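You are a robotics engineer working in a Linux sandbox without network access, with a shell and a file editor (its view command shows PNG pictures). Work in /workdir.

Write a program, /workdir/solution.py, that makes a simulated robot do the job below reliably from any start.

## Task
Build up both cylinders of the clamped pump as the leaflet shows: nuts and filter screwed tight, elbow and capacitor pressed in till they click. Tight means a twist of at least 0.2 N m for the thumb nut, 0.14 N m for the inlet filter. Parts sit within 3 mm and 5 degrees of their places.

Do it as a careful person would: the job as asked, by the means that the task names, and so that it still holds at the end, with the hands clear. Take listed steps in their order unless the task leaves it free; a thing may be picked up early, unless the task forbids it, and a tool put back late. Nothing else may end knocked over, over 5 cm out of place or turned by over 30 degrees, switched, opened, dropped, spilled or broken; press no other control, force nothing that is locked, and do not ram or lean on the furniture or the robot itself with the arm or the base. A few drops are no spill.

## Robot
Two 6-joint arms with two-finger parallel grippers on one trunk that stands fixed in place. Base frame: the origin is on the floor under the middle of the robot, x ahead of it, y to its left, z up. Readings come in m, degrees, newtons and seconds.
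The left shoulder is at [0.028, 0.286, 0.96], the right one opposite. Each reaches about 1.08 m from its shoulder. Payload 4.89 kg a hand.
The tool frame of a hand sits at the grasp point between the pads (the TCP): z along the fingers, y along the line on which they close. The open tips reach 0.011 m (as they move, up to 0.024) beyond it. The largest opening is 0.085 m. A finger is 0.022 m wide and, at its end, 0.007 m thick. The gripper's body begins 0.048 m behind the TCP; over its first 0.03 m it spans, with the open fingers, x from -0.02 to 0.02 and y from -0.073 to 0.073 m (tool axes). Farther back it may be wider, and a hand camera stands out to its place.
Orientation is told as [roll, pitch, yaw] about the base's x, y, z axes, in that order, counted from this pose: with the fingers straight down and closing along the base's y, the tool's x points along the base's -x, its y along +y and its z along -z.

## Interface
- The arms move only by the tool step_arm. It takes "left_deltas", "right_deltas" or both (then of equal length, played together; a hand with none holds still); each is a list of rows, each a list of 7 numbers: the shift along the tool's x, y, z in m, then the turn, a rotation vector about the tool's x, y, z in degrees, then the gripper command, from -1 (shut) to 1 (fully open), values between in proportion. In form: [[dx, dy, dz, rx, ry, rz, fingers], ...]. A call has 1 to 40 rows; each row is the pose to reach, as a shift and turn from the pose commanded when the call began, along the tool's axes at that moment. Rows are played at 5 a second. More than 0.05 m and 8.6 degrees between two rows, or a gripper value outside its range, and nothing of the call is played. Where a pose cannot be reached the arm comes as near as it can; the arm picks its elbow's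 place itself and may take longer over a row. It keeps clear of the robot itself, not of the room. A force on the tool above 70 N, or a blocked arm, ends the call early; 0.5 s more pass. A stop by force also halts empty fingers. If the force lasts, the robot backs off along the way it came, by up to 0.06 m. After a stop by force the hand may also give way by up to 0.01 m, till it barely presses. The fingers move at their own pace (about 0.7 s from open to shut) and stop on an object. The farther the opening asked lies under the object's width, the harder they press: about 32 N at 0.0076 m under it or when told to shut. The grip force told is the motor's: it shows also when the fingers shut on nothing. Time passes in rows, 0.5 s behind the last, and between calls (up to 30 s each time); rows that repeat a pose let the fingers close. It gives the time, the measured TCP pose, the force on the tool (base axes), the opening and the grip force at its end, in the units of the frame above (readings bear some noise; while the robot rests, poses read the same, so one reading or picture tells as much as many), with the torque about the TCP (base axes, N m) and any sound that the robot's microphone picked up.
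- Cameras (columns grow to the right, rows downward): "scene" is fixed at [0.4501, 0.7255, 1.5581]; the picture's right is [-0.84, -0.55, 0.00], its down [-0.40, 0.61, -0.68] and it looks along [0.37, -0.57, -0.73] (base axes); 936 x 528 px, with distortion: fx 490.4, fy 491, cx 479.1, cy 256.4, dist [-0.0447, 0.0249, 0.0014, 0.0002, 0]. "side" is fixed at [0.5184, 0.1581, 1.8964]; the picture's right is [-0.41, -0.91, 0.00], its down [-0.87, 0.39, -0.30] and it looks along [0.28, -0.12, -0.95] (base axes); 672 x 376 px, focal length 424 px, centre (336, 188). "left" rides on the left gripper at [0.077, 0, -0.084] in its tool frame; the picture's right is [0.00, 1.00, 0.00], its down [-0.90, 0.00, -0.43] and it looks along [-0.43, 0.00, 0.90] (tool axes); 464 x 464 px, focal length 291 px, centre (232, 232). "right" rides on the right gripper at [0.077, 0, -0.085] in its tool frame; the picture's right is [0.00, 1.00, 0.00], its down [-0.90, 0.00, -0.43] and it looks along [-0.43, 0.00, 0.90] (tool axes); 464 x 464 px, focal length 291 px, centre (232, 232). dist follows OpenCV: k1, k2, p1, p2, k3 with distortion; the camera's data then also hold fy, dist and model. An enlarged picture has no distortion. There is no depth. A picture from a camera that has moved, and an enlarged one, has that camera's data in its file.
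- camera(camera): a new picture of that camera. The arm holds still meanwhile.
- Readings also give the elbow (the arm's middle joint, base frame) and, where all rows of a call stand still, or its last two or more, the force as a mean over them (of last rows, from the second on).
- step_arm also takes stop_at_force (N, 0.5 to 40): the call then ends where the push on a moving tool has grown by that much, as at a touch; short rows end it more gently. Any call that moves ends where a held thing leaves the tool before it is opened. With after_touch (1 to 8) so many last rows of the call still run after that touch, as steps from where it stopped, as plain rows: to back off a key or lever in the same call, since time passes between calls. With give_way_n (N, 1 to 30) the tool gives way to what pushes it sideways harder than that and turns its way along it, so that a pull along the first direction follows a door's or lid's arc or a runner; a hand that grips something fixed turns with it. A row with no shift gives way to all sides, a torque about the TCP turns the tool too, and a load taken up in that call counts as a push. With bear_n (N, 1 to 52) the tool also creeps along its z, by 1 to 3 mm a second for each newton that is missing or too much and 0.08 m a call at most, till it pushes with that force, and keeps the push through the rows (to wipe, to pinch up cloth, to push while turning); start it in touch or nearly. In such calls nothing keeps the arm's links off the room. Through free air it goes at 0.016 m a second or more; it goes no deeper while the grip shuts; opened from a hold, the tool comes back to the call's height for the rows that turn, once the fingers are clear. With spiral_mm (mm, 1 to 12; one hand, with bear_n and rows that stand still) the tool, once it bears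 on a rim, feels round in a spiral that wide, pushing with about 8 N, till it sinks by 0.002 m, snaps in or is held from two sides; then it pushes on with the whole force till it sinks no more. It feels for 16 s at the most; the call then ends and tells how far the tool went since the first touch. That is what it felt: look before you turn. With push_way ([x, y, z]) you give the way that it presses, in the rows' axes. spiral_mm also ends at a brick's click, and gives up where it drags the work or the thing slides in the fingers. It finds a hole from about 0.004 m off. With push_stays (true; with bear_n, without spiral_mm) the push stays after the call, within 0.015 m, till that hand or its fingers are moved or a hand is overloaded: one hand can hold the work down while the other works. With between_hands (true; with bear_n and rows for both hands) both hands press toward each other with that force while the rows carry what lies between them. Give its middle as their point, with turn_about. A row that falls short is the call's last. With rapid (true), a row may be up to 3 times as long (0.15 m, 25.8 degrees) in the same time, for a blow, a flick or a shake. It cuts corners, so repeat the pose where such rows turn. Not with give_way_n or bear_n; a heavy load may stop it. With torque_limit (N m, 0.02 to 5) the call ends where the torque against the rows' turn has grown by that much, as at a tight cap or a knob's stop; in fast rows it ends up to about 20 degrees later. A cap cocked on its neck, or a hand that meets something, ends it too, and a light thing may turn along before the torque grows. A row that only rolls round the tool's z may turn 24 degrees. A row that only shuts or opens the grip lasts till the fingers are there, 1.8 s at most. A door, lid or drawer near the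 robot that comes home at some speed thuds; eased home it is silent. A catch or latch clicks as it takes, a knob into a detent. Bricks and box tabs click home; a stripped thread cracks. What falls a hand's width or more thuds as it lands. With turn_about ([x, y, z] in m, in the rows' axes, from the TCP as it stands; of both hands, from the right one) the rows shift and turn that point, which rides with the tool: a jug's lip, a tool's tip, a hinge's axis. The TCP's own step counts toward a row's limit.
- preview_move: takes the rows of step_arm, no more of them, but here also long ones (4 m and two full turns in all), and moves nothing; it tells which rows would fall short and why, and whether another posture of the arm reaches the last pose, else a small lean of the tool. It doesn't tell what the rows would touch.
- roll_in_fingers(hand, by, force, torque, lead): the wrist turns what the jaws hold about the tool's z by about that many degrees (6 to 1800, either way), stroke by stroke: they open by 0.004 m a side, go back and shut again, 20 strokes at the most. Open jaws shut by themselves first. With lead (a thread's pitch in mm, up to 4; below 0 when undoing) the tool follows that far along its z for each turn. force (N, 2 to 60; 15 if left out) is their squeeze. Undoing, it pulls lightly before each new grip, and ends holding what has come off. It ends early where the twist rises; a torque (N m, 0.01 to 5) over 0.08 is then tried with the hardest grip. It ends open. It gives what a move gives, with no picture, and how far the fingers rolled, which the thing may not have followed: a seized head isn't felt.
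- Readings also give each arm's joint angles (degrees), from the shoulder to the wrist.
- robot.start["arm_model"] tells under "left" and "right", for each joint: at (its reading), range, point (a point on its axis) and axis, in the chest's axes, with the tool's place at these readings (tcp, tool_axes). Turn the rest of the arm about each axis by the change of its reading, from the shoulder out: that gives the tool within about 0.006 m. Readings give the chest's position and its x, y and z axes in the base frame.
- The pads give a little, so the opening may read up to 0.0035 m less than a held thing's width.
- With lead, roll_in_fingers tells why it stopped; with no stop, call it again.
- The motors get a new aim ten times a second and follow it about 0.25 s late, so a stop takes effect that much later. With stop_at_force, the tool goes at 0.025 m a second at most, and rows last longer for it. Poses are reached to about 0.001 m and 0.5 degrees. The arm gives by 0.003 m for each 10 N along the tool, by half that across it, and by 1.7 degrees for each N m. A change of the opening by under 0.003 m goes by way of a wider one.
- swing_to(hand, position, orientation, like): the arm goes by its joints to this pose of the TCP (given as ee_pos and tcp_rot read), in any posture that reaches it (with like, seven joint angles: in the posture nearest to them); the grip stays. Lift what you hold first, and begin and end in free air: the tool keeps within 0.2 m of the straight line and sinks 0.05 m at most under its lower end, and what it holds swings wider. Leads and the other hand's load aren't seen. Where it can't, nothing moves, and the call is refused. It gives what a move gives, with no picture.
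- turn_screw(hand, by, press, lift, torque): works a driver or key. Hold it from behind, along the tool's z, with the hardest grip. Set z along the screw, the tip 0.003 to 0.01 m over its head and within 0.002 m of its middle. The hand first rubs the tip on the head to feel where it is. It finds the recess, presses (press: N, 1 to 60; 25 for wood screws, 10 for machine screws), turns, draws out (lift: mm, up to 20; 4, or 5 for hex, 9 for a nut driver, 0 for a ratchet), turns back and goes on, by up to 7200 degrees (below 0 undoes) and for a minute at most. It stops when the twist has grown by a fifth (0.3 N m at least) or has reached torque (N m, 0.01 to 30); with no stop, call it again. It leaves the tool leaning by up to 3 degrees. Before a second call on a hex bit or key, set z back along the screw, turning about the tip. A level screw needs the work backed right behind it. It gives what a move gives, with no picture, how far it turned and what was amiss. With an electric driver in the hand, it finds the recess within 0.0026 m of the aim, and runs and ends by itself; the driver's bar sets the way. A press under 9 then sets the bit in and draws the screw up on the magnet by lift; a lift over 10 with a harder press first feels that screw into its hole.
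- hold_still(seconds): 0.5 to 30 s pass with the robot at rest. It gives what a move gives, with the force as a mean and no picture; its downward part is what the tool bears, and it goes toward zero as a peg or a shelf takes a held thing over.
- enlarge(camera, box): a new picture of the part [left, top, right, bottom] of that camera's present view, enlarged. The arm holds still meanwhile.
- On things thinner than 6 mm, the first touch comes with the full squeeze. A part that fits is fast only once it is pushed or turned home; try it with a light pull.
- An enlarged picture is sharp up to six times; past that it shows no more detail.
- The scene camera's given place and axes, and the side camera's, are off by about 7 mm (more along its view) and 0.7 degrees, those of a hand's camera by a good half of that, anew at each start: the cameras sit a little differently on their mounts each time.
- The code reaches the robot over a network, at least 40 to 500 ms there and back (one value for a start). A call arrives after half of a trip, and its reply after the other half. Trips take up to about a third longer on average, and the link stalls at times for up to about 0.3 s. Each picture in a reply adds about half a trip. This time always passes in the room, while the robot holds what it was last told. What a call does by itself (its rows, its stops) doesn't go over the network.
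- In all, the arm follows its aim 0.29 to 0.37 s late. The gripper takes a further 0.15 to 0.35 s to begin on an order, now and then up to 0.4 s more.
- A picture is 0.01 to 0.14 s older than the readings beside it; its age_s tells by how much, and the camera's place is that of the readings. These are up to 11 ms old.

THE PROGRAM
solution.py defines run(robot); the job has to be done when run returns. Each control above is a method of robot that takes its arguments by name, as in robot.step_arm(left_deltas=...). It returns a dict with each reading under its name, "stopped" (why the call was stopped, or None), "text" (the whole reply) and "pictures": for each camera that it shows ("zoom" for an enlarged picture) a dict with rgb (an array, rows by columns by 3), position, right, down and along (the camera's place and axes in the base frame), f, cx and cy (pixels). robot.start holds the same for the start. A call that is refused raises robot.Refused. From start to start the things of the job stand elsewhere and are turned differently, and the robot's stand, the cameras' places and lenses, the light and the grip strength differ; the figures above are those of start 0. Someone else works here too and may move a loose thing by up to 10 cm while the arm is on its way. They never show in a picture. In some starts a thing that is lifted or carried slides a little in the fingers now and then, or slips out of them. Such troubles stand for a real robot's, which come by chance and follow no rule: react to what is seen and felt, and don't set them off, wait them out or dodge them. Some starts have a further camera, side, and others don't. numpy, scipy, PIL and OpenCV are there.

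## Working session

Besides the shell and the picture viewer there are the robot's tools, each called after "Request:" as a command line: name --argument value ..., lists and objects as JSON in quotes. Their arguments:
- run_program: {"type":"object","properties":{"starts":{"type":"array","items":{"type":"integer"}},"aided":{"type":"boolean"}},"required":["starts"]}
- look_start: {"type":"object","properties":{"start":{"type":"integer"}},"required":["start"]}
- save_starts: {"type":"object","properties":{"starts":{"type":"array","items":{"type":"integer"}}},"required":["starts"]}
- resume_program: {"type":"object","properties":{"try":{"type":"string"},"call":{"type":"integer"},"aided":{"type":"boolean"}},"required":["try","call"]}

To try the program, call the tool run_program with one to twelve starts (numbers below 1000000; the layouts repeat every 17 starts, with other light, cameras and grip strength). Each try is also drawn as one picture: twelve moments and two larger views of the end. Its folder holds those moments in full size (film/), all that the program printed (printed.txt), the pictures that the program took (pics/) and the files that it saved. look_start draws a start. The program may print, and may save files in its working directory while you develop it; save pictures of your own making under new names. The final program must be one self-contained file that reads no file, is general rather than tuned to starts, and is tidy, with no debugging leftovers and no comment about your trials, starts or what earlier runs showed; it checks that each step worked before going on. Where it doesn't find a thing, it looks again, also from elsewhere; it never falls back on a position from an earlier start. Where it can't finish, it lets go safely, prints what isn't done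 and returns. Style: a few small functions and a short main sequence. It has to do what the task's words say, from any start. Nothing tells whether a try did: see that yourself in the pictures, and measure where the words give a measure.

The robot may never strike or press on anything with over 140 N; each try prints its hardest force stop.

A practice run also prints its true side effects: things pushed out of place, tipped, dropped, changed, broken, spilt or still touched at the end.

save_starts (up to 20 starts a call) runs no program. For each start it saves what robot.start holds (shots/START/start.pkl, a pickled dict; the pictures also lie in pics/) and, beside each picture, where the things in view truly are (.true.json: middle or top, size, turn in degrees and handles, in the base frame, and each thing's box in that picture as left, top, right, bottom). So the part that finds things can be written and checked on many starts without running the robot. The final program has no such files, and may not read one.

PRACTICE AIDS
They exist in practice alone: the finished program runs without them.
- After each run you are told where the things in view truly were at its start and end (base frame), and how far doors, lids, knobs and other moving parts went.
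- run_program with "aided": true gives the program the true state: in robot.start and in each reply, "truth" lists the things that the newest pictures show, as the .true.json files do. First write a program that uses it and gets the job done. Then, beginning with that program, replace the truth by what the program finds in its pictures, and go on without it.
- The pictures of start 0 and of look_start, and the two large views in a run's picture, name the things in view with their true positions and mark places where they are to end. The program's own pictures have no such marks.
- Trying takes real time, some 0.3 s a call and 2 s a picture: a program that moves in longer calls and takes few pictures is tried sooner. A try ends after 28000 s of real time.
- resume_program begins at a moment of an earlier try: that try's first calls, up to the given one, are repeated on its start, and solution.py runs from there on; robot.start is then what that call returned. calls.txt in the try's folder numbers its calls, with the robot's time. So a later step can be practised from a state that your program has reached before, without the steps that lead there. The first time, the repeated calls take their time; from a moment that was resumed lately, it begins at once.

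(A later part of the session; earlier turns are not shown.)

```bash
cd /workdir; cat src/e_bench.py src/f_survey.py
```

```text
# ---------------------------------------------------------------- the bench

USUAL_BENCH = 0.72          # only where the search for the pump begins
PISTON = 151 * MM
CYLINDER = LEFT * MM
LEVEL = 0.3                 # at this height over the bench a hand clears everything on it


@dataclass(eq=False)
class Part:
    name: str
    frame: np.ndarray
    grade: float
    fitted: bool = False
    failed: tuple = ()          # tool poses at which a grip on it did not work

    @property
    def stubborn(self):
        return sum(apart(tool, self.frame) < 0.06 for tool in self.failed) > 2


def size_of(name):
    width, length, height = KINDS[name].size
    return max(np.hypot(width, length * (KINDS[name].turns > 0)), height) / 2 * MM


def middle_of(name, frame):
    return carry(frame, UP * KINDS[name].size[2] / 2 * MM)


def lowest(name, frame):
    return carry(frame, np.vstack(KINDS[name].body))[:, 2].min()


def resting(name, place, turn, yaw=0):
    """The pose of a part that lies on a place, turned from upright and then about the vertical."""
    frame = pose(place) @ spun(yaw) @ pose(turn=turn)
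    return raised(frame, place[2] - lowest(name, frame))


def solid(frame, width, length, height, round_=False, step=5):
    """Points on the skin of a box or cylinder (sizes in mm)."""
    x, y, z = np.meshgrid(*(np.linspace(low, 1, int(size / step) + 2) for low, size in ((-1, width), (-1, length), (0, height))))
    outward = np.maximum(abs(x), abs(y))
    scale = outward / (np.hypot(x, y) + 1e-9) if round_ else 1
    points = np.stack([x * scale * width / 2, y * scale * length / 2, z * height], axis=-1)
    return carry(frame, points[(outward == 1) | (z % 1 == 0)] * MM)


def part_solid(name, frame, step=5):
    return solid(frame, *KINDS[name].size, KINDS[name].turns == 0, step)


def pump_solid(pump):
    pieces = [(-18, 0, 164, 248, 12, False), (0, 0, 130, 160, 32, False), (0, 0, 92, 216, 100, False), (-68, 0, 38, 38, 73, True)]
    for y in (LEFT, RIGHT):
        pieces += [(0, y, 86, 56, 122, False), (0, y, 42, 42, 151, True), (34, y, 6, 6, 197, True), (-34, y, 6, 6, 197, True)]
    return np.vstack([solid(pump @ pose((x * MM, y * MM, 0)), *sizes) for x, y, *sizes in pieces])


def gap(tree, balls):
    """How near these balls come to the points of a tree."""
    return np.min(tree.query(balls[:, :3], distance_upper_bound=0.08)[0] - balls[:, 3])


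class Bench:
    """What is known of the room, and the arms that work in it."""

    def __init__(self, robot):
        self.robot = robot
        self.arms = [Arm(robot, "left"), Arm(robot, "right")]
        self.busy = list(self.arms)
        self.pump = None
        self.parts = []
        self.scenery = self.bare = np.zeros((0, 3))

    @property
    def top(self):
        return USUAL_BENCH if self.pump is None else self.pump[2, 3]

    def park(self, but=None):
        for arm in [arm for arm in self.busy if arm is not but]:
            self.busy.remove(arm)
            self.hop(arm, pose(arm.base + (0.42, 0.2 * arm.side, 0.14)) @ DOWN)

    def travel(self, arm, goal):
        """Takes an arm to a pose over everything on the bench, with the other arm out of the way."""
        self.park(but=arm)
        self.busy = [arm]
        self.hop(arm, goal)

    def hop(self, arm, goal):
        ways = [self.above(arm, end) for end in (arm.aim, goal) if end[2, 3] < self.top + LEVEL]
        arm.go(*ways, goal)

    def above(self, arm, tool):
        return arm.drawn_in(raised(tool, self.top + LEVEL - tool[2, 3]))

    def loose(self, name):
        """The best sightings of a kind, as many as are not yet on the pump."""
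        same = [part for part in self.parts if part.name == name]
        return sorted((part for part in same if not part.fitted),
                      key=lambda part: -part.grade)[:KINDS[name].count - sum(part.fitted for part in same)]

    def known(self):
        return [part for part in self.parts if part.fitted] + [part for name in KINDS for part in self.loose(name)]

    def obstacles(self, but=None):
        return np.vstack([self.scenery] + [part_solid(part.name, part.frame) for part in self.known() if part is not but])

    def nearer_arm(self, frame):
        return min(self.arms, key=lambda arm: apart(pose(arm.base), frame))

    def look_at(self, point, distance, half, unlike=()):
        """A view of a place, as steep as can be, past what is in the way, and from another side than these views."""
        things, options = cKDTree(self.obstacles()), []
        for arm, slant, bearing in product(self.arms, range(0, 61, 5), range(-180, 180, 45)):
            sight = arm.sight(point, slant, bearing)
            hidden = things.query(point - np.outer(np.arange(0.03, 0.25, 0.01), sight), distance_upper_bound=0.015)[0].min()
            alike = sum(sight @ unit(point - view.camera[:3, 3]) > 0.87 for view in unlike)
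            cost = slant + abs(bearing) / 50 + 12 * (arm not in self.busy) + 40 * max(0, 1 - hidden / 0.015) + 99 * alike
            options += [(cost, arm, sight)] * (slant > 0 or bearing == 0)
        for _, arm, sight in sorted(options, key=lambda option: option[0]):
            for more, spin in product((0, 0.07), (0, 50, -50, 100, -100, 150, -150)):
                tool = arm.facing(point, sight, distance + more, spin)
                balls = np.vstack(arm.balls(tool, WIDEST))
                if arm.reaches(tool) and gap(things, balls) > 0.03 and balls[:, 2].min() > self.top + 0.08:
                    self.travel(arm, tool)
                    return arm.look(point, half)
        raise Trouble("a place is out of sight")

    def on_pump(self, x, y, z=0.0):
        return carry(self.pump, (x, y, z))

    def in_pump(self, point):
        return np.all(abs(carry(np.linalg.inv(self.pump), point)) < (0.043, 0.105, 0.095))


def orange_places(pictures):
    """The middles of the largest orange patches at bench height, where the pump's base may be."""
    grid = np.stack(np.meshgrid(np.arange(0.1, 1.3, 0.01), np.arange(-1.1, 1.1, 0.01), USUAL_BENCH), -1)[:, :, 0]
    votes = np.zeros(grid.shape[:2])
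    for picture in pictures.values():
        view = View(picture, camera_of(picture))
        hue, saturation, _ = cv2.split(cv2.cvtColor(view.colours(grid) / 255, cv2.COLOR_RGB2HSV))
        votes += view.shows(grid) & (abs(hue - 22) < 9) & (saturation > 0.4)
    votes = ndimage.gaussian_filter(np.minimum(votes, 1.5), 8)
    peaks = (votes == ndimage.maximum_filter(votes, 25)) & (votes > 0.02)
    return grid[peaks][np.argsort(-votes[peaks])]


def piston_pair(view, centre, half):
    """The middles of both pistons, the left one as seen from the robot first, or None."""
    found = [fit([(view, PISTON_EDGES[0])], frame, (0.01, 0.01, 0.0001, 0.01, 0.01, 0.01), MM)[0][:3, 3]
             for mark, frame in sightings(view, PISTON_EDGES, pose(centre), half, 0, 4, rise=2 * MM) if mark > 0.4]
    for a in found:
        for b in found:
            if abs(np.linalg.norm(a - b) - 2 * CYLINDER) < 0.012 and np.cross(a, a - b)[2] > 0:
                return a, b
    return None


def pump_frame(left, right):
    return pose((left + right) / 2 - PISTON * UP) @ spun(np.degrees(np.arctan2(right[0] - left[0], left[1] - right[1])))


def find_pump(bench):
    views = []
    for distance, place in product((0.33, 0.4), orange_places(bench.robot.start["pictures"])[:3]):
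        views.append(bench.look_at(place + PISTON * UP, distance, 0.145, unlike=views))
        for rise in (0, 0.025, -0.025, 0.05, -0.05):
            pair = piston_pair(views[-1], place + (PISTON + rise) * UP, 0.15)
            if pair:
                bench.pump = pump_frame(*pair)
                return
    raise Trouble("the pump was not found")


def feel_height(bench):
    """Touches a piston with the finger tips, which tells the pump's height better than a picture does."""
    arm = bench.nearer_arm(bench.pump)
    tool = bench.pump @ pose((0, arm.side * CYLINDER, PISTON + tip_reach(0))) @ DOWN
    arm.opening = 0
    bench.travel(arm, raised(tool, 0.07))
    arm.settle(raised(tool, 0.02), 2 * MM)
    if not arm.move(raised(tool, -0.02), stride=0.001, stop_at_force=3):
        raise Trouble("the piston was not felt")
    note("touch", (arm.now - tool)[:3, 3] * 1e3)
    bench.pump = raised(bench.pump, (arm.now - tool)[2, 3] - 0.2 * MM)
    arm.go(raised(tool, 0.07))
    arm.opening = WIDEST


CALIBRATION_VIEWS = [(-110, 0.24, 0, 0), (-45, 0.26, 30, 0), (0, 0.33, 0, 0.13), (0, 0.33, 0, -0.13), (45, 0.24, 15, 0),
                     (120, 0.24, 0, 0), (80, 0.3, 25, 0), (0, 0.33, 15, 0.1), (0, 0.33, 15, -0.1), (-80, 0.33, 20, 0)]


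def calibrate(bench, arm):
    """Looks at the pistons from several sides, and solves for the camera's mount. Gives the pump's pose."""
    centre, seen = bench.on_pump(0, 0, PISTON), []
    pistons = np.array([[0, CYLINDER, PISTON], [0, -CYLINDER, PISTON]])

    def solved(guess):
        return arm.mount @ pose(guess[:3], guess[3:6]), bench.pump @ pose((*guess[6:8], 0), (0, 0, guess[8]))

    def misses(guess):
        mount, pump = solved(guess)
        sideways = [np.cross(carry(np.linalg.solve(tool @ mount, pump), pistons), rays) for tool, rays in seen]
        return np.r_[np.ravel(sideways) / MM, guess[:3] / 0.05, guess[3:6] / 5]

    for spin, distance, least_slant, aside in CALIBRATION_VIEWS:
        tools = (arm.facing(centre, arm.sight(centre, slant), distance + more, spin) @ pose((0, aside, 0))
                 for more in (0, 0.08, 0.16, 0.24) for slant in range(least_slant, 61, 5))
        tool = next(filter(arm.reaches, tools), None)
        if tool is None:
            continue
        bench.travel(arm, tool)
        view = arm.look(centre, 0.11)
        keep(view, 'calibrate', tool=arm.now, hand=arm.name, pump=bench.pump, mount=arm.mount)
        pair = piston_pair(view, centre, 0.11)
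        if pair:
            seen.append((arm.now, unit(carry(np.linalg.inv(view.camera), pair))))
        if len(seen) >= 6:
            result = least_squares(misses, np.zeros(9), loss="soft_l1", f_scale=0.2, x_scale="jac")
            note("calibrate", arm.name, len(seen), "rms", result.fun.std(), "max", abs(result.fun).max(), result.x * [1e3, 1e3, 1e3, 1, 1, 1, 1e3, 1e3, 1])
            if abs(result.fun).max() < 0.6 or len(seen) > 7:
                arm.mount, pump = solved(result.x)
                return pump
    raise Trouble(f"the {arm.name} camera could not be calibrated")


# ---------------------------------------------------------------- finding the parts and what is in the way

STATIONS = [(-0.1, 0.42), (-0.1, 0.14), (0.18, 0.42), (0.18, 0.14), (0.18, -0.14), (0.18, -0.42), (-0.1, -0.42), (-0.1, -0.14)]
MORE_STATIONS = [(0.06, -0.28), (0.3, -0.26), (0.26, 0), (0.06, 0.28), (0.04, 0.56), (-0.22, 0.28), (-0.22, 0),
                 (-0.22, -0.28), (0.04, -0.56), (0.3, -0.52)]
CELL = 3 * MM
SURE = 0.74         # the grade of a sighting that needs no second look


def sights_of(name, frame, *views):
    return [(view, edge) for view in views for edge in edges_of(name, frame, view)]


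def find_near(view, name, frame, turns=0):
    """The pose of a part that lies about as in this one, or None."""
    found = sightings(view, edges_of(name, frame, view), frame, size_of(name) + 0.015, turns, 3, rise=0.3 * MM)
    note("find", name, *[(round(mark, 2), ((at - frame)[:3, 3] * 1e3).round(1).tolist(), round(between(frame, at)[5], 1)) for mark, at in found[:2]])
    return found[0][1] if found and found[0][0] > 0.45 else None


def still_there(view, name, frame):
    """The pose of a part that is seen just where it is thought to be, or None."""
    found, seen = fit(sights_of(name, frame, view), frame, (2 * MM, 2 * MM, 0.3 * MM, 0.3, 0.3, 2), 3 * MM)
    note("still", seen.round(2), (between(frame, found) * [1e3, 1e3, 1e3, 1, 1, 1]).round(1))
    return found if seen.mean() > 0.45 and seen[:2].min() > 0.2 and close_to(found, frame, 2.8, 4) else None


def take_stock(bench, centre):
    """Looks at a place on the bench and notes the parts that stand there."""
    view = bench.look_at(centre, 0.47, 0.21)
    keep(view, "survey", centre=centre, pump=bench.pump)
    for name, kind in KINDS.items():
        for mark, frame in sightings(view, kind.top, pose(centre + kind.perch * MM * UP), 0.24, kind.turns, kind.count + 4):
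            rivals = [part for part in bench.parts if apart(part.frame, frame) < 0.018]
            if mark > 0.44 and all(part.grade < mark for part in rivals) and not bench.in_pump(frame[:3, 3]):
                bench.parts = [part for part in bench.parts if part not in rivals] + [Part(name, frame, mark)]
    return view


def all_found(bench):
    """Takes a closer look at each doubtful sighting, and tells whether every part is accounted for."""
    while doubtful := [part for part in bench.known() if part.grade < SURE]:
        part = doubtful[0]
        view = bench.look_at(middle_of(part.name, part.frame), 0.3, size_of(part.name) + 0.03)
        keep(view, "doubt " + part.name, name=part.name, frame=part.frame, found=[])
        part.frame, part.grade = find_near(view, part.name, part.frame, KINDS[part.name].turns), SURE
        if part.frame is None:
            bench.parts.remove(part)
    return len(bench.known()) == len(LEAFLET)


def survey(bench):
    """Looks the bench over, and from further places as long as a part is missing."""
    bench.scenery = pump_solid(bench.pump)
    views = [take_stock(bench, bench.on_pump(x, y)) for x, y in STATIONS]
    for x, y in MORE_STATIONS:
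        if all_found(bench):
            break
        views.append(take_stock(bench, bench.on_pump(x, y)))
    bench.parts = bench.known()
    chart(bench, views)


def chart(bench, views):
    """Tells the bare green bench from what stands on it besides the parts: low trays, and the leaning leaflet."""
    local = np.stack(np.meshgrid(np.arange(-0.35, 0.5, CELL), np.arange(-0.7, 0.7, CELL), 0.0), axis=-1)[:, :, 0]
    grid = carry(bench.pump, local)
    green, other = np.zeros((2,) + grid.shape[:2], bool)
    for view in views:
        hue, saturation, _ = cv2.split(cv2.cvtColor(view.colours(grid) / 255, cv2.COLOR_RGB2HSV))
        parts = np.zeros(view.rgb.shape[:2], np.uint8)
        for part in bench.known():
            cv2.fillConvexPoly(parts, cv2.convexHull(view.pixels(part_solid(part.name, part.frame)).astype(np.int32)), 1)
        parts = cv2.remap(cv2.dilate(parts, np.ones((9, 9))), view.pixels(grid).astype(np.float32), None, cv2.INTER_NEAREST)
        shown, is_green = view.shows(grid), (abs(hue - 140) < 45) & (saturation > 0.2)
        green |= shown & is_green
        other |= shown & ~is_green & (parts == 0)
    covered = ndimage.binary_opening(other & ~green, iterations=2)
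    wide = ndimage.distance_transform_edt(ndimage.distance_transform_edt(~green) * CELL < 0.075) * CELL < 0.11
    behind = local[covered & wide & (local[..., 0] > 0.2)]
    leaflet = []
    for y in np.unique(behind[:, 1]):
        front = behind[behind[:, 1] == y, 0].min()
        if front < np.percentile(behind[:, 0], 2) + 0.04:
            leaflet += [(front + 0.55 * z, y, z) for z in np.arange(0, 0.27, 0.006)]
    low = local[covered & ~(wide & (local[..., 0] < -0.1))] + 12 * MM * UP
    bench.scenery = np.vstack([bench.scenery, carry(bench.pump, np.vstack([low, *leaflet]))])
    bench.bare = grid[ndimage.distance_transform_edt(green) * CELL > 0.05]


# ---------------------------------------------------------------- finding a part that has fallen or was moved

ON_BENCH, LEVEL_PLAY, FREE = (0.01, 0.01, 1e-5, 0.01, 0.01, 10), (0.01, 0.01, 0.01, 0.01, 0.01, 10), (0.01, 0.01, 0.01, 10, 10, 10)


def odds(bench, name, frame):
    """What speaks for or against a pose: parts mostly stay upright, and lie neither in the bench nor in one another."""
    middle = middle_of(name, frame)
    taken = any(np.all(abs(carry(np.linalg.inv(part.frame), middle) / MM - UP * KINDS[part.name].size[2] / 2)
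                       < np.array(KINDS[part.name].size) / 2 + (6 if part.name == name else -2)) for part in bench.known())
    return 0.06 * (tilt_of(frame) < 45) - (taken or bench.in_pump(middle)) - max(0, bench.top - lowest(name, frame) - 0.002) * 100


def judged(bench, name, views, start, play, reach=3 * MM):
    """A part's pose fitted to views, as (mark, pose). The less play it needs, the likelier it is."""
    frame, seen = fit(sights_of(name, start, *views), start, play, reach)
    return (2 * seen.mean() + seen.min()) / 3 + odds(bench, name, frame) + {ON_BENCH: 0.06, LEVEL_PLAY: 0.0, FREE: -0.06}[play], frame


def guesses(bench, name, view, places, half):
    """The poses in which a part may lie near these places, as (mark, pose), the likeliest first."""
    kind, found = KINDS[name], []
    for place, turn in product(places, [UPRIGHT, *kind.lies]):
        frame = resting(name, place, turn)
        starts, cell = search(view, edges_of(name, frame, view)[:2], frame, half, kind.turns if turn in (UPRIGHT, OVER) else 360, 4)
        found += [((score + judged(bench, name, [view], start, FREE, 2 * cell)[0]) / 2, start) for score, start in starts]
    return sorted(found, key=lambda guess: -guess[0])


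def recognise(bench, name, views, places, half):
    """The pose of a part that fits two views best, as (mark, pose)."""
    found = [(0, None)]
    for view in views:
        for _, guess in guesses(bench, name, view, places, half)[:4]:
            middle = middle_of(name, guess)
            down, *others = (pose(view.cast(middle, middle[2] + rise) - middle) @ guess
                             for rise in (bench.top - lowest(name, guess), *np.arange(-0.012, 0.013, 0.006)))
            level = max((judged(bench, name, views, start, LEVEL_PLAY) for start in others), key=lambda fitted: fitted[0])
            about = pose(middle_of(name, level[1]))
            tipped = [about @ pose(turn=turn) @ np.linalg.inv(about) @ level[1]
                      for turn in ((0, 0, 0), (25, 0, 0), (-25, 0, 0), (0, 25, 0), (0, -25, 0))]
            found += [level, judged(bench, name, views, down, ON_BENCH)]
            found += [judged(bench, name, views, start, FREE, 5 * MM) for start in tipped]
    return max(found, key=lambda fitted: fitted[0])


def examine(bench, name, frame):
    """Looks closely, from two sides, at where a part seems to be. Gives (mark, pose)."""
    middle, half, views = middle_of(name, frame), size_of(name) + 0.035, []
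    for _ in range(2):
        views.append(bench.look_at(middle, 0.27, half, unlike=views))
        keep(views[-1], "examine " + name, name=name, frame=frame, truth=bench.robot.truth)
    places = [np.r_[middle[:2], max(lowest(name, frame) + rise, bench.top)] for rise in (-0.008, 0.008)]
    mark, found = recognise(bench, name, views, places, half)
    note("examine", name, mark, *([found[:3, 3], "tilt", tilt_of(found), "low", lowest(name, found) - bench.top, near_truth(bench.robot.truth, name, found)] if mark else []))
    return mark, found


def suspects(bench, name, place):
    """Looks the bench and the pump over, from a place outward. Gives the poses in which a part seems to lie,
    each with the number of looks so far."""
    rounds = [(np.r_[place[:2], bench.top], 0.32, 0.14, (0, 0.018)),
              (bench.on_pump(0, 0, 0.14), 0.32, 0.13, (-0.105, -0.07, -0.04, -0.015, 0.02, 0.055))]
    rounds += [(bench.on_pump(x, y), 0.47, 0.21, (0, 0.018)) for x, y in STATIONS + MORE_STATIONS]
    rounds.sort(key=lambda each: np.linalg.norm((each[0] - place)[:2]))
    views, given = [], []
    for count, (centre, distance, half, rises) in enumerate(rounds[:3] + rounds):
        views.append(bench.look_at(centre, distance, half, unlike=views[count - 3:count - 2] if 2 < count < 6 else ()))
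        keep(views[-1], "track " + name, name=name, centre=centre, half=half, rises=rises, truth=bench.robot.truth)
        for mark, guess in guesses(bench, name, views[-1], [centre + rise * UP for rise in rises], 1.15 * half)[:3]:
            note("guess", name, mark, guess[:3, 3], "tilt", tilt_of(guess))
            if mark > 0.4 and all(np.linalg.norm(middle_of(name, guess) - other) > 0.02 for other in given):
                given.append(middle_of(name, guess))
                yield count, guess
        yield count, None


def track_down(bench, name, frame):
    """The pose of a part that was last known to be in this one. The longer the search, the less sure it has to be."""
    best = (0, None)
    for looks, guess in chain([(-2, frame)], suspects(bench, name, frame[:3, 3])):
        if guess is not None:
            best = max(best, examine(bench, name, guess), key=lambda found: found[0])
        if best[0] > max(0.72 - 0.03 * looks, 0.6):
            return best[1]
    raise Trouble(f"the {name} was not found")
```

```bash
cd /workdir; cat src/g_plan.py
```

```text
# ---------------------------------------------------------------- choosing a grip

SPARE = 0.008       # the open fingers stand this much wider than the part
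OVER_STUDS = 0.213


@dataclass
class Hold:
    tool: np.ndarray        # the tool's pose in the part's frame
    width: float            # 0 where the shut fingers only push
    cost: float = 0.0
    rough: bool = False     # whether the part may shift as the fingers close

    @property
    def opening(self):
        return self.width and self.width + SPARE


@dataclass
class Plan:
    cost: float = np.inf
    part: Part = None
    arm: Arm = None
    hold: Hold = None
    start: np.ndarray = None    # the part's pose as the fingers close on it
    end: np.ndarray = None      # the part's pose where it is let go
    seat: Seat = None
    stop: bool = False          # whether it only goes as far as a stop on the bench


def cheapest(plans):
    return min(plans, key=lambda plan: plan.cost, default=Plan())


def likenesses(name, frame):
    return [frame @ spun(yaw) for yaw in range(0, 360, KINDS[name].turns or 15)]


def by_attitude(frames):
    """Groups poses by the one of their six axis directions that points up most."""
    groups = {}
    for frame in frames:
        axis = np.argmax(abs(frame[2, :3]))
        groups.setdefault(tuple(np.eye(3)[axis] * np.sign(frame[2, axis])), []).append(frame)
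    return groups.items()


def holds(name, ups, tilts):
    """The ways to grip a part that keep the tips off what it rests on, with each of these directions up.
    A hand that leans reaches farther, and can set upright what lies on its side."""
    kind = KINDS[name]
    for grip, side, tilt in product(kind.grips, (90, -90)[:1 + (kind.turns == 360)], tilts):
        tool = pose(turn=grip.turn) @ spun(side) @ DOWN @ pose(turn=(0, tilt, 0))
        across, closing, ahead = tool[:3, :3].T
        if np.max(ups @ ahead) > 0.01 or any(up[2] <= 0 and abs(up @ closing) > 0.1 for up in ups):
            continue
        middle = np.array([0, grip.y, grip.tips + 6])
        shift = np.zeros(3)
        for up in np.array(ups):
            way = unit(up - up @ closing * closing)
            depth = 6 if up[2] > 0 else middle @ up - (np.vstack(kind.body) @ up).min() / MM - 1.5
            shift += way * max(0, 11 * abs(across @ way) - 6 * ahead @ way - shift @ way - depth)
        tool[:3, 3] = (middle + shift + 6 * ahead) * MM - tip_reach(grip.width * MM) * ahead
        yield Hold(tool, grip.width * MM, grip.cost)


def tips_at(place, tool, width):
    """The tool, moved along its fingers from over a place till the lowest corner of its tips is at that place's height."""
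    corners = carry(tool, list(product((-0.011, 0.011), (-width / 2 - 0.007, width / 2 + 0.007), [0])))
    return pose(place - corners[:, 2].min() * UP - tip_reach(width) * tool[:3, 2]) @ tool


def rough_holds(name, frame):
    """The ways to grab a part however it lies: across where it is narrow, with a level line of closing."""
    points = carry(frame, np.vstack(KINDS[name].body))
    middle = middle_of(name, frame)
    low = max(points[:, 2].min() + min(KINDS[name].grips[0].tips, 1.5) * MM, points[:, 2].max() - 0.035)
    spans = [(points - middle) @ spun(yaw)[:3, 1] for yaw in range(0, 360, 6)]
    widths = np.ptp(spans, axis=1)
    narrow = (widths < ndimage.minimum_filter1d(widths, 5, mode="wrap") + 0.0003) & (widths < WIDEST - SPARE)
    for k, lean in product(np.flatnonzero(narrow), range(-45, 46, 15)):
        tool = spun(6 * k) @ DOWN @ pose(turn=(0, lean, 0))
        place = middle + tool[:3, 1] * (spans[k].max() - widths[k] / 2) + 0.5 * (middle[2] - low) * tool[:3, 2]
        yield Hold(np.linalg.solve(frame, tips_at(np.r_[place[:2], low], tool, widths[k])), widths[k], rough=True)


def backed(tool, distance):
    """The tool, drawn back from between its pads, as nearly upward as that goes."""
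    upright = tool[2, 1]
    return pose(distance * unit(UP - upright * tool[:3, 1] - 0.15 * abs(upright) * tool[:3, 2])) @ tool


def hover(arm, tool):
    return arm.drawn_in(raised(backed(tool, 0.035), 0.055))


def lean_cost(tool):
    return (180 - tilt_of(tool)) ** 2 / 800


class Room:
    """Everything that a hand has to keep clear of while it handles one part."""

    def __init__(self, bench, part, more=()):
        self.bench, self.part = bench, part
        self.underfoot = (8 - min(KINDS[part.name].grips[0].tips, 2)) * MM
        self.things = cKDTree(np.vstack([bench.obstacles(but=part), *more]))

    def risk(self, arm, hold, tools):
        """What speaks against taking the open hand through these poses."""
        fingers, body = map(np.vstack, zip(*(arm.balls(tool, hold.opening) for tool in tools)))
        fingers[:, 2] += self.underfoot
        fingers, body = (min(gap(self.things, balls), np.min(balls[:, 2] - balls[:, 3]) - self.bench.top + spare)
                         for balls, spare in ((fingers, 0.003), (body, 0.005)))
        if min(body, fingers) < -0.003:
            return np.inf
        failed = sum(np.linalg.norm(between(tool, tools[-1]) * [1e3, 1e3, 1e3, 1, 1, 1]) < 12 for tool in self.part.failed)
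        closeness = 4 * max(0, 1 - fingers / 0.008) ** 2 + 8 * max(0, 1 - body / 0.02) ** 2
        return closeness + 3 * failed + lean_cost(tools[-1]) + abs(arm.roll(tools[-1])) / 300

    def safest(self, arm, hold, frames, lift=0.02):
        """Of these poses of the part, the one that is safest to come to with this hold, as (risk, pose)."""
        options = [(self.risk(arm, hold, [frame @ hold.tool]), k) for k, frame in enumerate(frames)
                   if arm.reaches(raised(frame @ hold.tool, lift))]
        best = (np.inf, None)
        for least, k in sorted(options):
            if least >= best[0]:
                break
            tool = frames[k] @ hold.tool
            stations = [self.bench.above(arm, hover(arm, tool)), hover(arm, tool), backed(tool, 0.035), tool]
            risk = self.risk(arm, hold, [at for a, b in zip(stations, stations[1:]) for at in arm.path(a, b, 0.03)])
            best = (risk, frames[k]) if risk < best[0] else best
        return best

    def plan(self, ends, lift=0.02, straight=False):
        """The safest way to bring the part to one of these poses. Where the wrist cannot turn far enough,
        the fingers may come a little askew, and turn the part as they close. A thin part off its perch
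        is pinched with the corners of the tips, since their flat ends would ride over it."""
        bench, part, kind, options = self.bench, self.part, KINDS[self.part.name], []
        flat = kind.thin and (abs(part.frame[2, 3] - bench.top - kind.perch * MM) > 0.002 or tilt_of(part.frame) > 3)
        tilts = [0] if straight else [tilt for tilt in np.arange(-180, 180, 7.5) if tilt or not flat]
        skews = [0, 9, -9] if kind.turns and kind.size[2] > 20 else [0]
        for (up, starts), (end_up, stops) in product(by_attitude(likenesses(part.name, part.frame)), by_attitude(ends)):
            for hold in holds(part.name, (up, end_up), tilts):
                leans = sum(min(lean_cost(frame @ hold.tool) for frame in frames[::4]) for frames in (starts, stops))
                for arm, skew in product(bench.arms, skews):
                    cost = hold.cost + 0.3 * (arm not in bench.busy) + apart(part.frame, stops[0]) + abs(skew) / 3
                    options.append((cost + 0.9 * leans, Plan(cost, part, arm, hold), skew, starts, stops))
        return self.best_of(options, lift)

    def best_of(self, options, lift=0.02):
        """The best of some options, each as (least cost, plan, skew, poses to start from, poses to end in)."""
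        best = Plan()
        for least, plan, skew, starts, stops in sorted(options, key=lambda option: option[0]):
            if least >= best.cost:
                break
            risk, start = self.safest(plan.arm, plan.hold, [turned(frame, skew) for frame in starts])
            if plan.cost + risk < best.cost:
                more, end = self.safest(plan.arm, plan.hold, stops, lift)
                best = cheapest([best, replace(plan, cost=plan.cost + risk + more, start=start, end=end)])
        return best

    def grabs(self, stops):
        """The options for taking the part, as it lies, to one of these poses."""
        for hold, arm in product(rough_holds(self.part.name, self.part.frame), self.bench.arms):
            yield 2 * lean_cost(self.part.frame @ hold.tool), Plan(0, self.part, arm, hold), 0, [self.part.frame], stops

    def shoves(self, spots):
        """The options for pushing the part toward one of these places with the shut fingers, from behind or on its top."""
        frame, middle = self.part.frame, middle_of(self.part.name, self.part.frame)
        points = carry(frame, np.vstack(KINDS[self.part.name].body))
        low, high = points[:, 2].min(), points[:, 2].max()
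        leans = [pose()] + [pose(turn=carry(spun(yaw), (lean, 0, 0))) for lean in (22, 44) for yaw in range(0, 360, 45)]
        for yaw, length in product(range(0, 360, 30), (0.04, 0.08)):
            way = spun(yaw)[:3, 0]
            end = pose(length * way) @ frame
            crowding = sum(max(0, 0.03 - self.things.query(points + share * length * way + 0.005 * UP)[0].min()) for share in (0.5, 1))
            cost = 12 + 150 * crowding + 60 * (cdist([middle + length * way], spots).min() - cdist([middle], spots).min())
            behind = (middle - way * (np.max((middle - points) @ way) + 0.014)) * (1, 1, 0)
            places = [(0, behind + (low + rise) * UP) for rise in (0.002, 0.014) if low + rise < high - 0.003]
            for (more, place), lean, spin in product(places + [(6, np.r_[middle[:2], high - 0.003])], leans, range(0, 360, 90)):
                tool = tips_at(place, lean @ spun(yaw + spin) @ DOWN, 0)
                for arm in self.bench.arms:
                    plan = Plan(cost + more, self.part, arm, Hold(np.linalg.solve(frame, tool), 0))
                    yield plan.cost + 2 * lean_cost(tool), plan, 0, [frame], [end]

    def route(self, arm, held, goal, margin):
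        """The straight way to a tool pose with the part in the hand, lifted just enough to pass over everything:
        a part that slips then does not fall far."""
        start, goal = (raised(tool, self.bench.top - tool[2, 3]) for tool in (arm.aim, goal))
        tools, heights, points = [start] + arm.path(start, goal, 0.02), [], self.things.data
        for tool in tools:
            load = part_solid(self.part.name, tool @ held, step=12)
            balls = np.vstack([*arm.balls(raised(tool, 0.1), arm.gap), np.c_[load + 0.1 * UP, np.zeros(len(load))]])
            near = points[cKDTree(balls[:, :2]).query(points[:, :2])[0] < 0.045 + margin]
            spare = (balls[:, 3:] + margin) ** 2 - cdist(balls[:, :2], near[:, :2], "sqeuclidean")
            lifts = np.where(spare > 0, near[:, 2] + np.sqrt(abs(spare)) - balls[:, 2:3], -1)
            heights.append(0.1 + lifts.max(initial=self.bench.top + 0.028 + margin - np.min(balls[:, 2] - balls[:, 3])))
        heights = ndimage.maximum_filter1d(heights, 5)
        heights = np.minimum(np.maximum.accumulate(heights), np.maximum.accumulate(heights[::-1])[::-1])
        return [arm.drawn_in(raised(tool, height)) for tool, height in zip(tools, heights)]


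def free_spots(bench, part, arm):
    """A few bare places on the bench, far from other things, that this arm reaches well."""
    others = [part_solid(other.name, other.frame) for other in bench.known() if other is not part] + [pump_solid(bench.pump)]
    spots = bench.bare[::7]
    crowding = np.maximum(0, 0.11 - cKDTree(np.vstack(others)[:, :2]).query(spots[:, :2])[0])
    stretch = np.maximum(0, np.linalg.norm((spots - arm.base)[:, :2], axis=1) - 0.8)
    way = np.linalg.norm(spots - part.frame[:3, 3], axis=1)
    costs = 20 * crowding + 50 * stretch + way + 9 * (way < 0.04)
    for _ in range(4):
        spot = spots[np.argmin(costs)]
        costs[np.linalg.norm(spots - spot, axis=1) < 0.08] += 9
        yield spot


def as_it_lies(name, frame, spots):
    """The poses of a part that is only shifted to one of these places, and turned about the vertical."""
    frame = pose(-np.r_[middle_of(name, frame)[:2], lowest(name, frame)]) @ frame
    return [pose(spot) @ spun(yaw) @ frame for spot in spots for yaw in range(0, 360, 30)]


def stops_for(bench, part, seat):
    """Poses on the bench from which a part is easy to put on, as (cost, poses): standing, turned about as it
    has to go on, or lying with its top toward the arm."""
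    kind, end = KINDS[part.name], bench.pump @ seat.frame
    arm = bench.nearer_arm(end)
    spots = list(free_spots(bench, part, arm))
    yaws = [yaw_of(like) + more for like in likenesses(part.name, end) for more in (-50, 0, 50)] if kind.turns else range(0, 360, 20)
    lying = [resting(part.name, spot, turn, yaw) for spot, turn, yaw in product(spots, kind.lies, range(0, 360, 30))]
    return [(4, [pose(spot) @ spun(yaw) for spot in spots for yaw in yaws]),
            (14, [frame for frame in lying if frame[:2, 2] @ unit((arm.base - frame[:3, 3])[:2]) > 0.05])]


def to_bench(bench, part, seat):
    room, best = Room(bench, part), Plan()
    for cost, stops in stops_for(bench, part, seat):
        if cost < best.cost:
            plan = room.plan(stops)
            best = cheapest([best, replace(plan, cost=plan.cost + cost, seat=seat, stop=True)])
    return best


def to_seat(bench, part, seat):
    ends = likenesses(seat.name, bench.pump @ seat.frame)
    return replace(Room(bench, part).plan(ends, OVER_STUDS - seat.z * MM, straight=seat.twist > 0), seat=seat)


def into_the_open(bench, part, seat):
    """A way to get a part out of a corner where no proper grip can be had."""
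    room, spots = Room(bench, part), list(free_spots(bench, part, bench.nearer_arm(part.frame)))
    plan = room.best_of(chain(room.grabs(as_it_lies(part.name, part.frame, spots)), room.shoves(spots)))
    return replace(plan, seat=seat, stop=True)


def detour(bench, parts, seat, direct=Plan()):
    """A way for one of these parts by a stop on the bench, unless the direct one is better."""
    plan = cheapest([direct] + [to_bench(bench, part, seat) for part in parts])
    if plan.cost > 33 or plan.part.stubborn:
        rescue = cheapest(into_the_open(bench, part, seat) for part in parts)
        return rescue if rescue.part else plan
    return plan


def choose(bench, seat):
    """The safest way to bring a part to its seat. One that lies by the seat goes first."""
    parts = bench.loose(seat.name)
    parts = [part for part in parts if close_to(pose(part.frame[:3, 3]), pose((bench.pump @ seat.frame)[:3, 3]), 60, 1)] or parts
    plan = cheapest(to_seat(bench, part, seat) for part in parts)
    if plan.cost > 4.5 or plan.part.stubborn:
        plan = detour(bench, parts, seat, plan)
    if not plan.part:
        raise Trouble(f"no {seat.name} can be got at")
    return plan


def walled_in(bench):
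    """The loose parts that will be much harder to get at once the pump has grown, with their seats, the easiest first."""
    found = []
    for part in bench.known():
        if apart(part.frame, bench.pump) < 0.3:
            turn = max(k for k, seat in enumerate(LEAFLET) if seat.name == part.name)
            built = [part_solid(seat.name, bench.pump @ seat.frame) for seat in LEAFLET[:turn]]
            now, then = (Room(bench, part, more).plan(likenesses(part.name, part.frame)).cost for more in ((), built))
            if then > max(now + 2, 5):
                found.append((now, part, LEAFLET[turn]))
    return [move[1:] for move in sorted(found, key=lambda move: move[0])]
```

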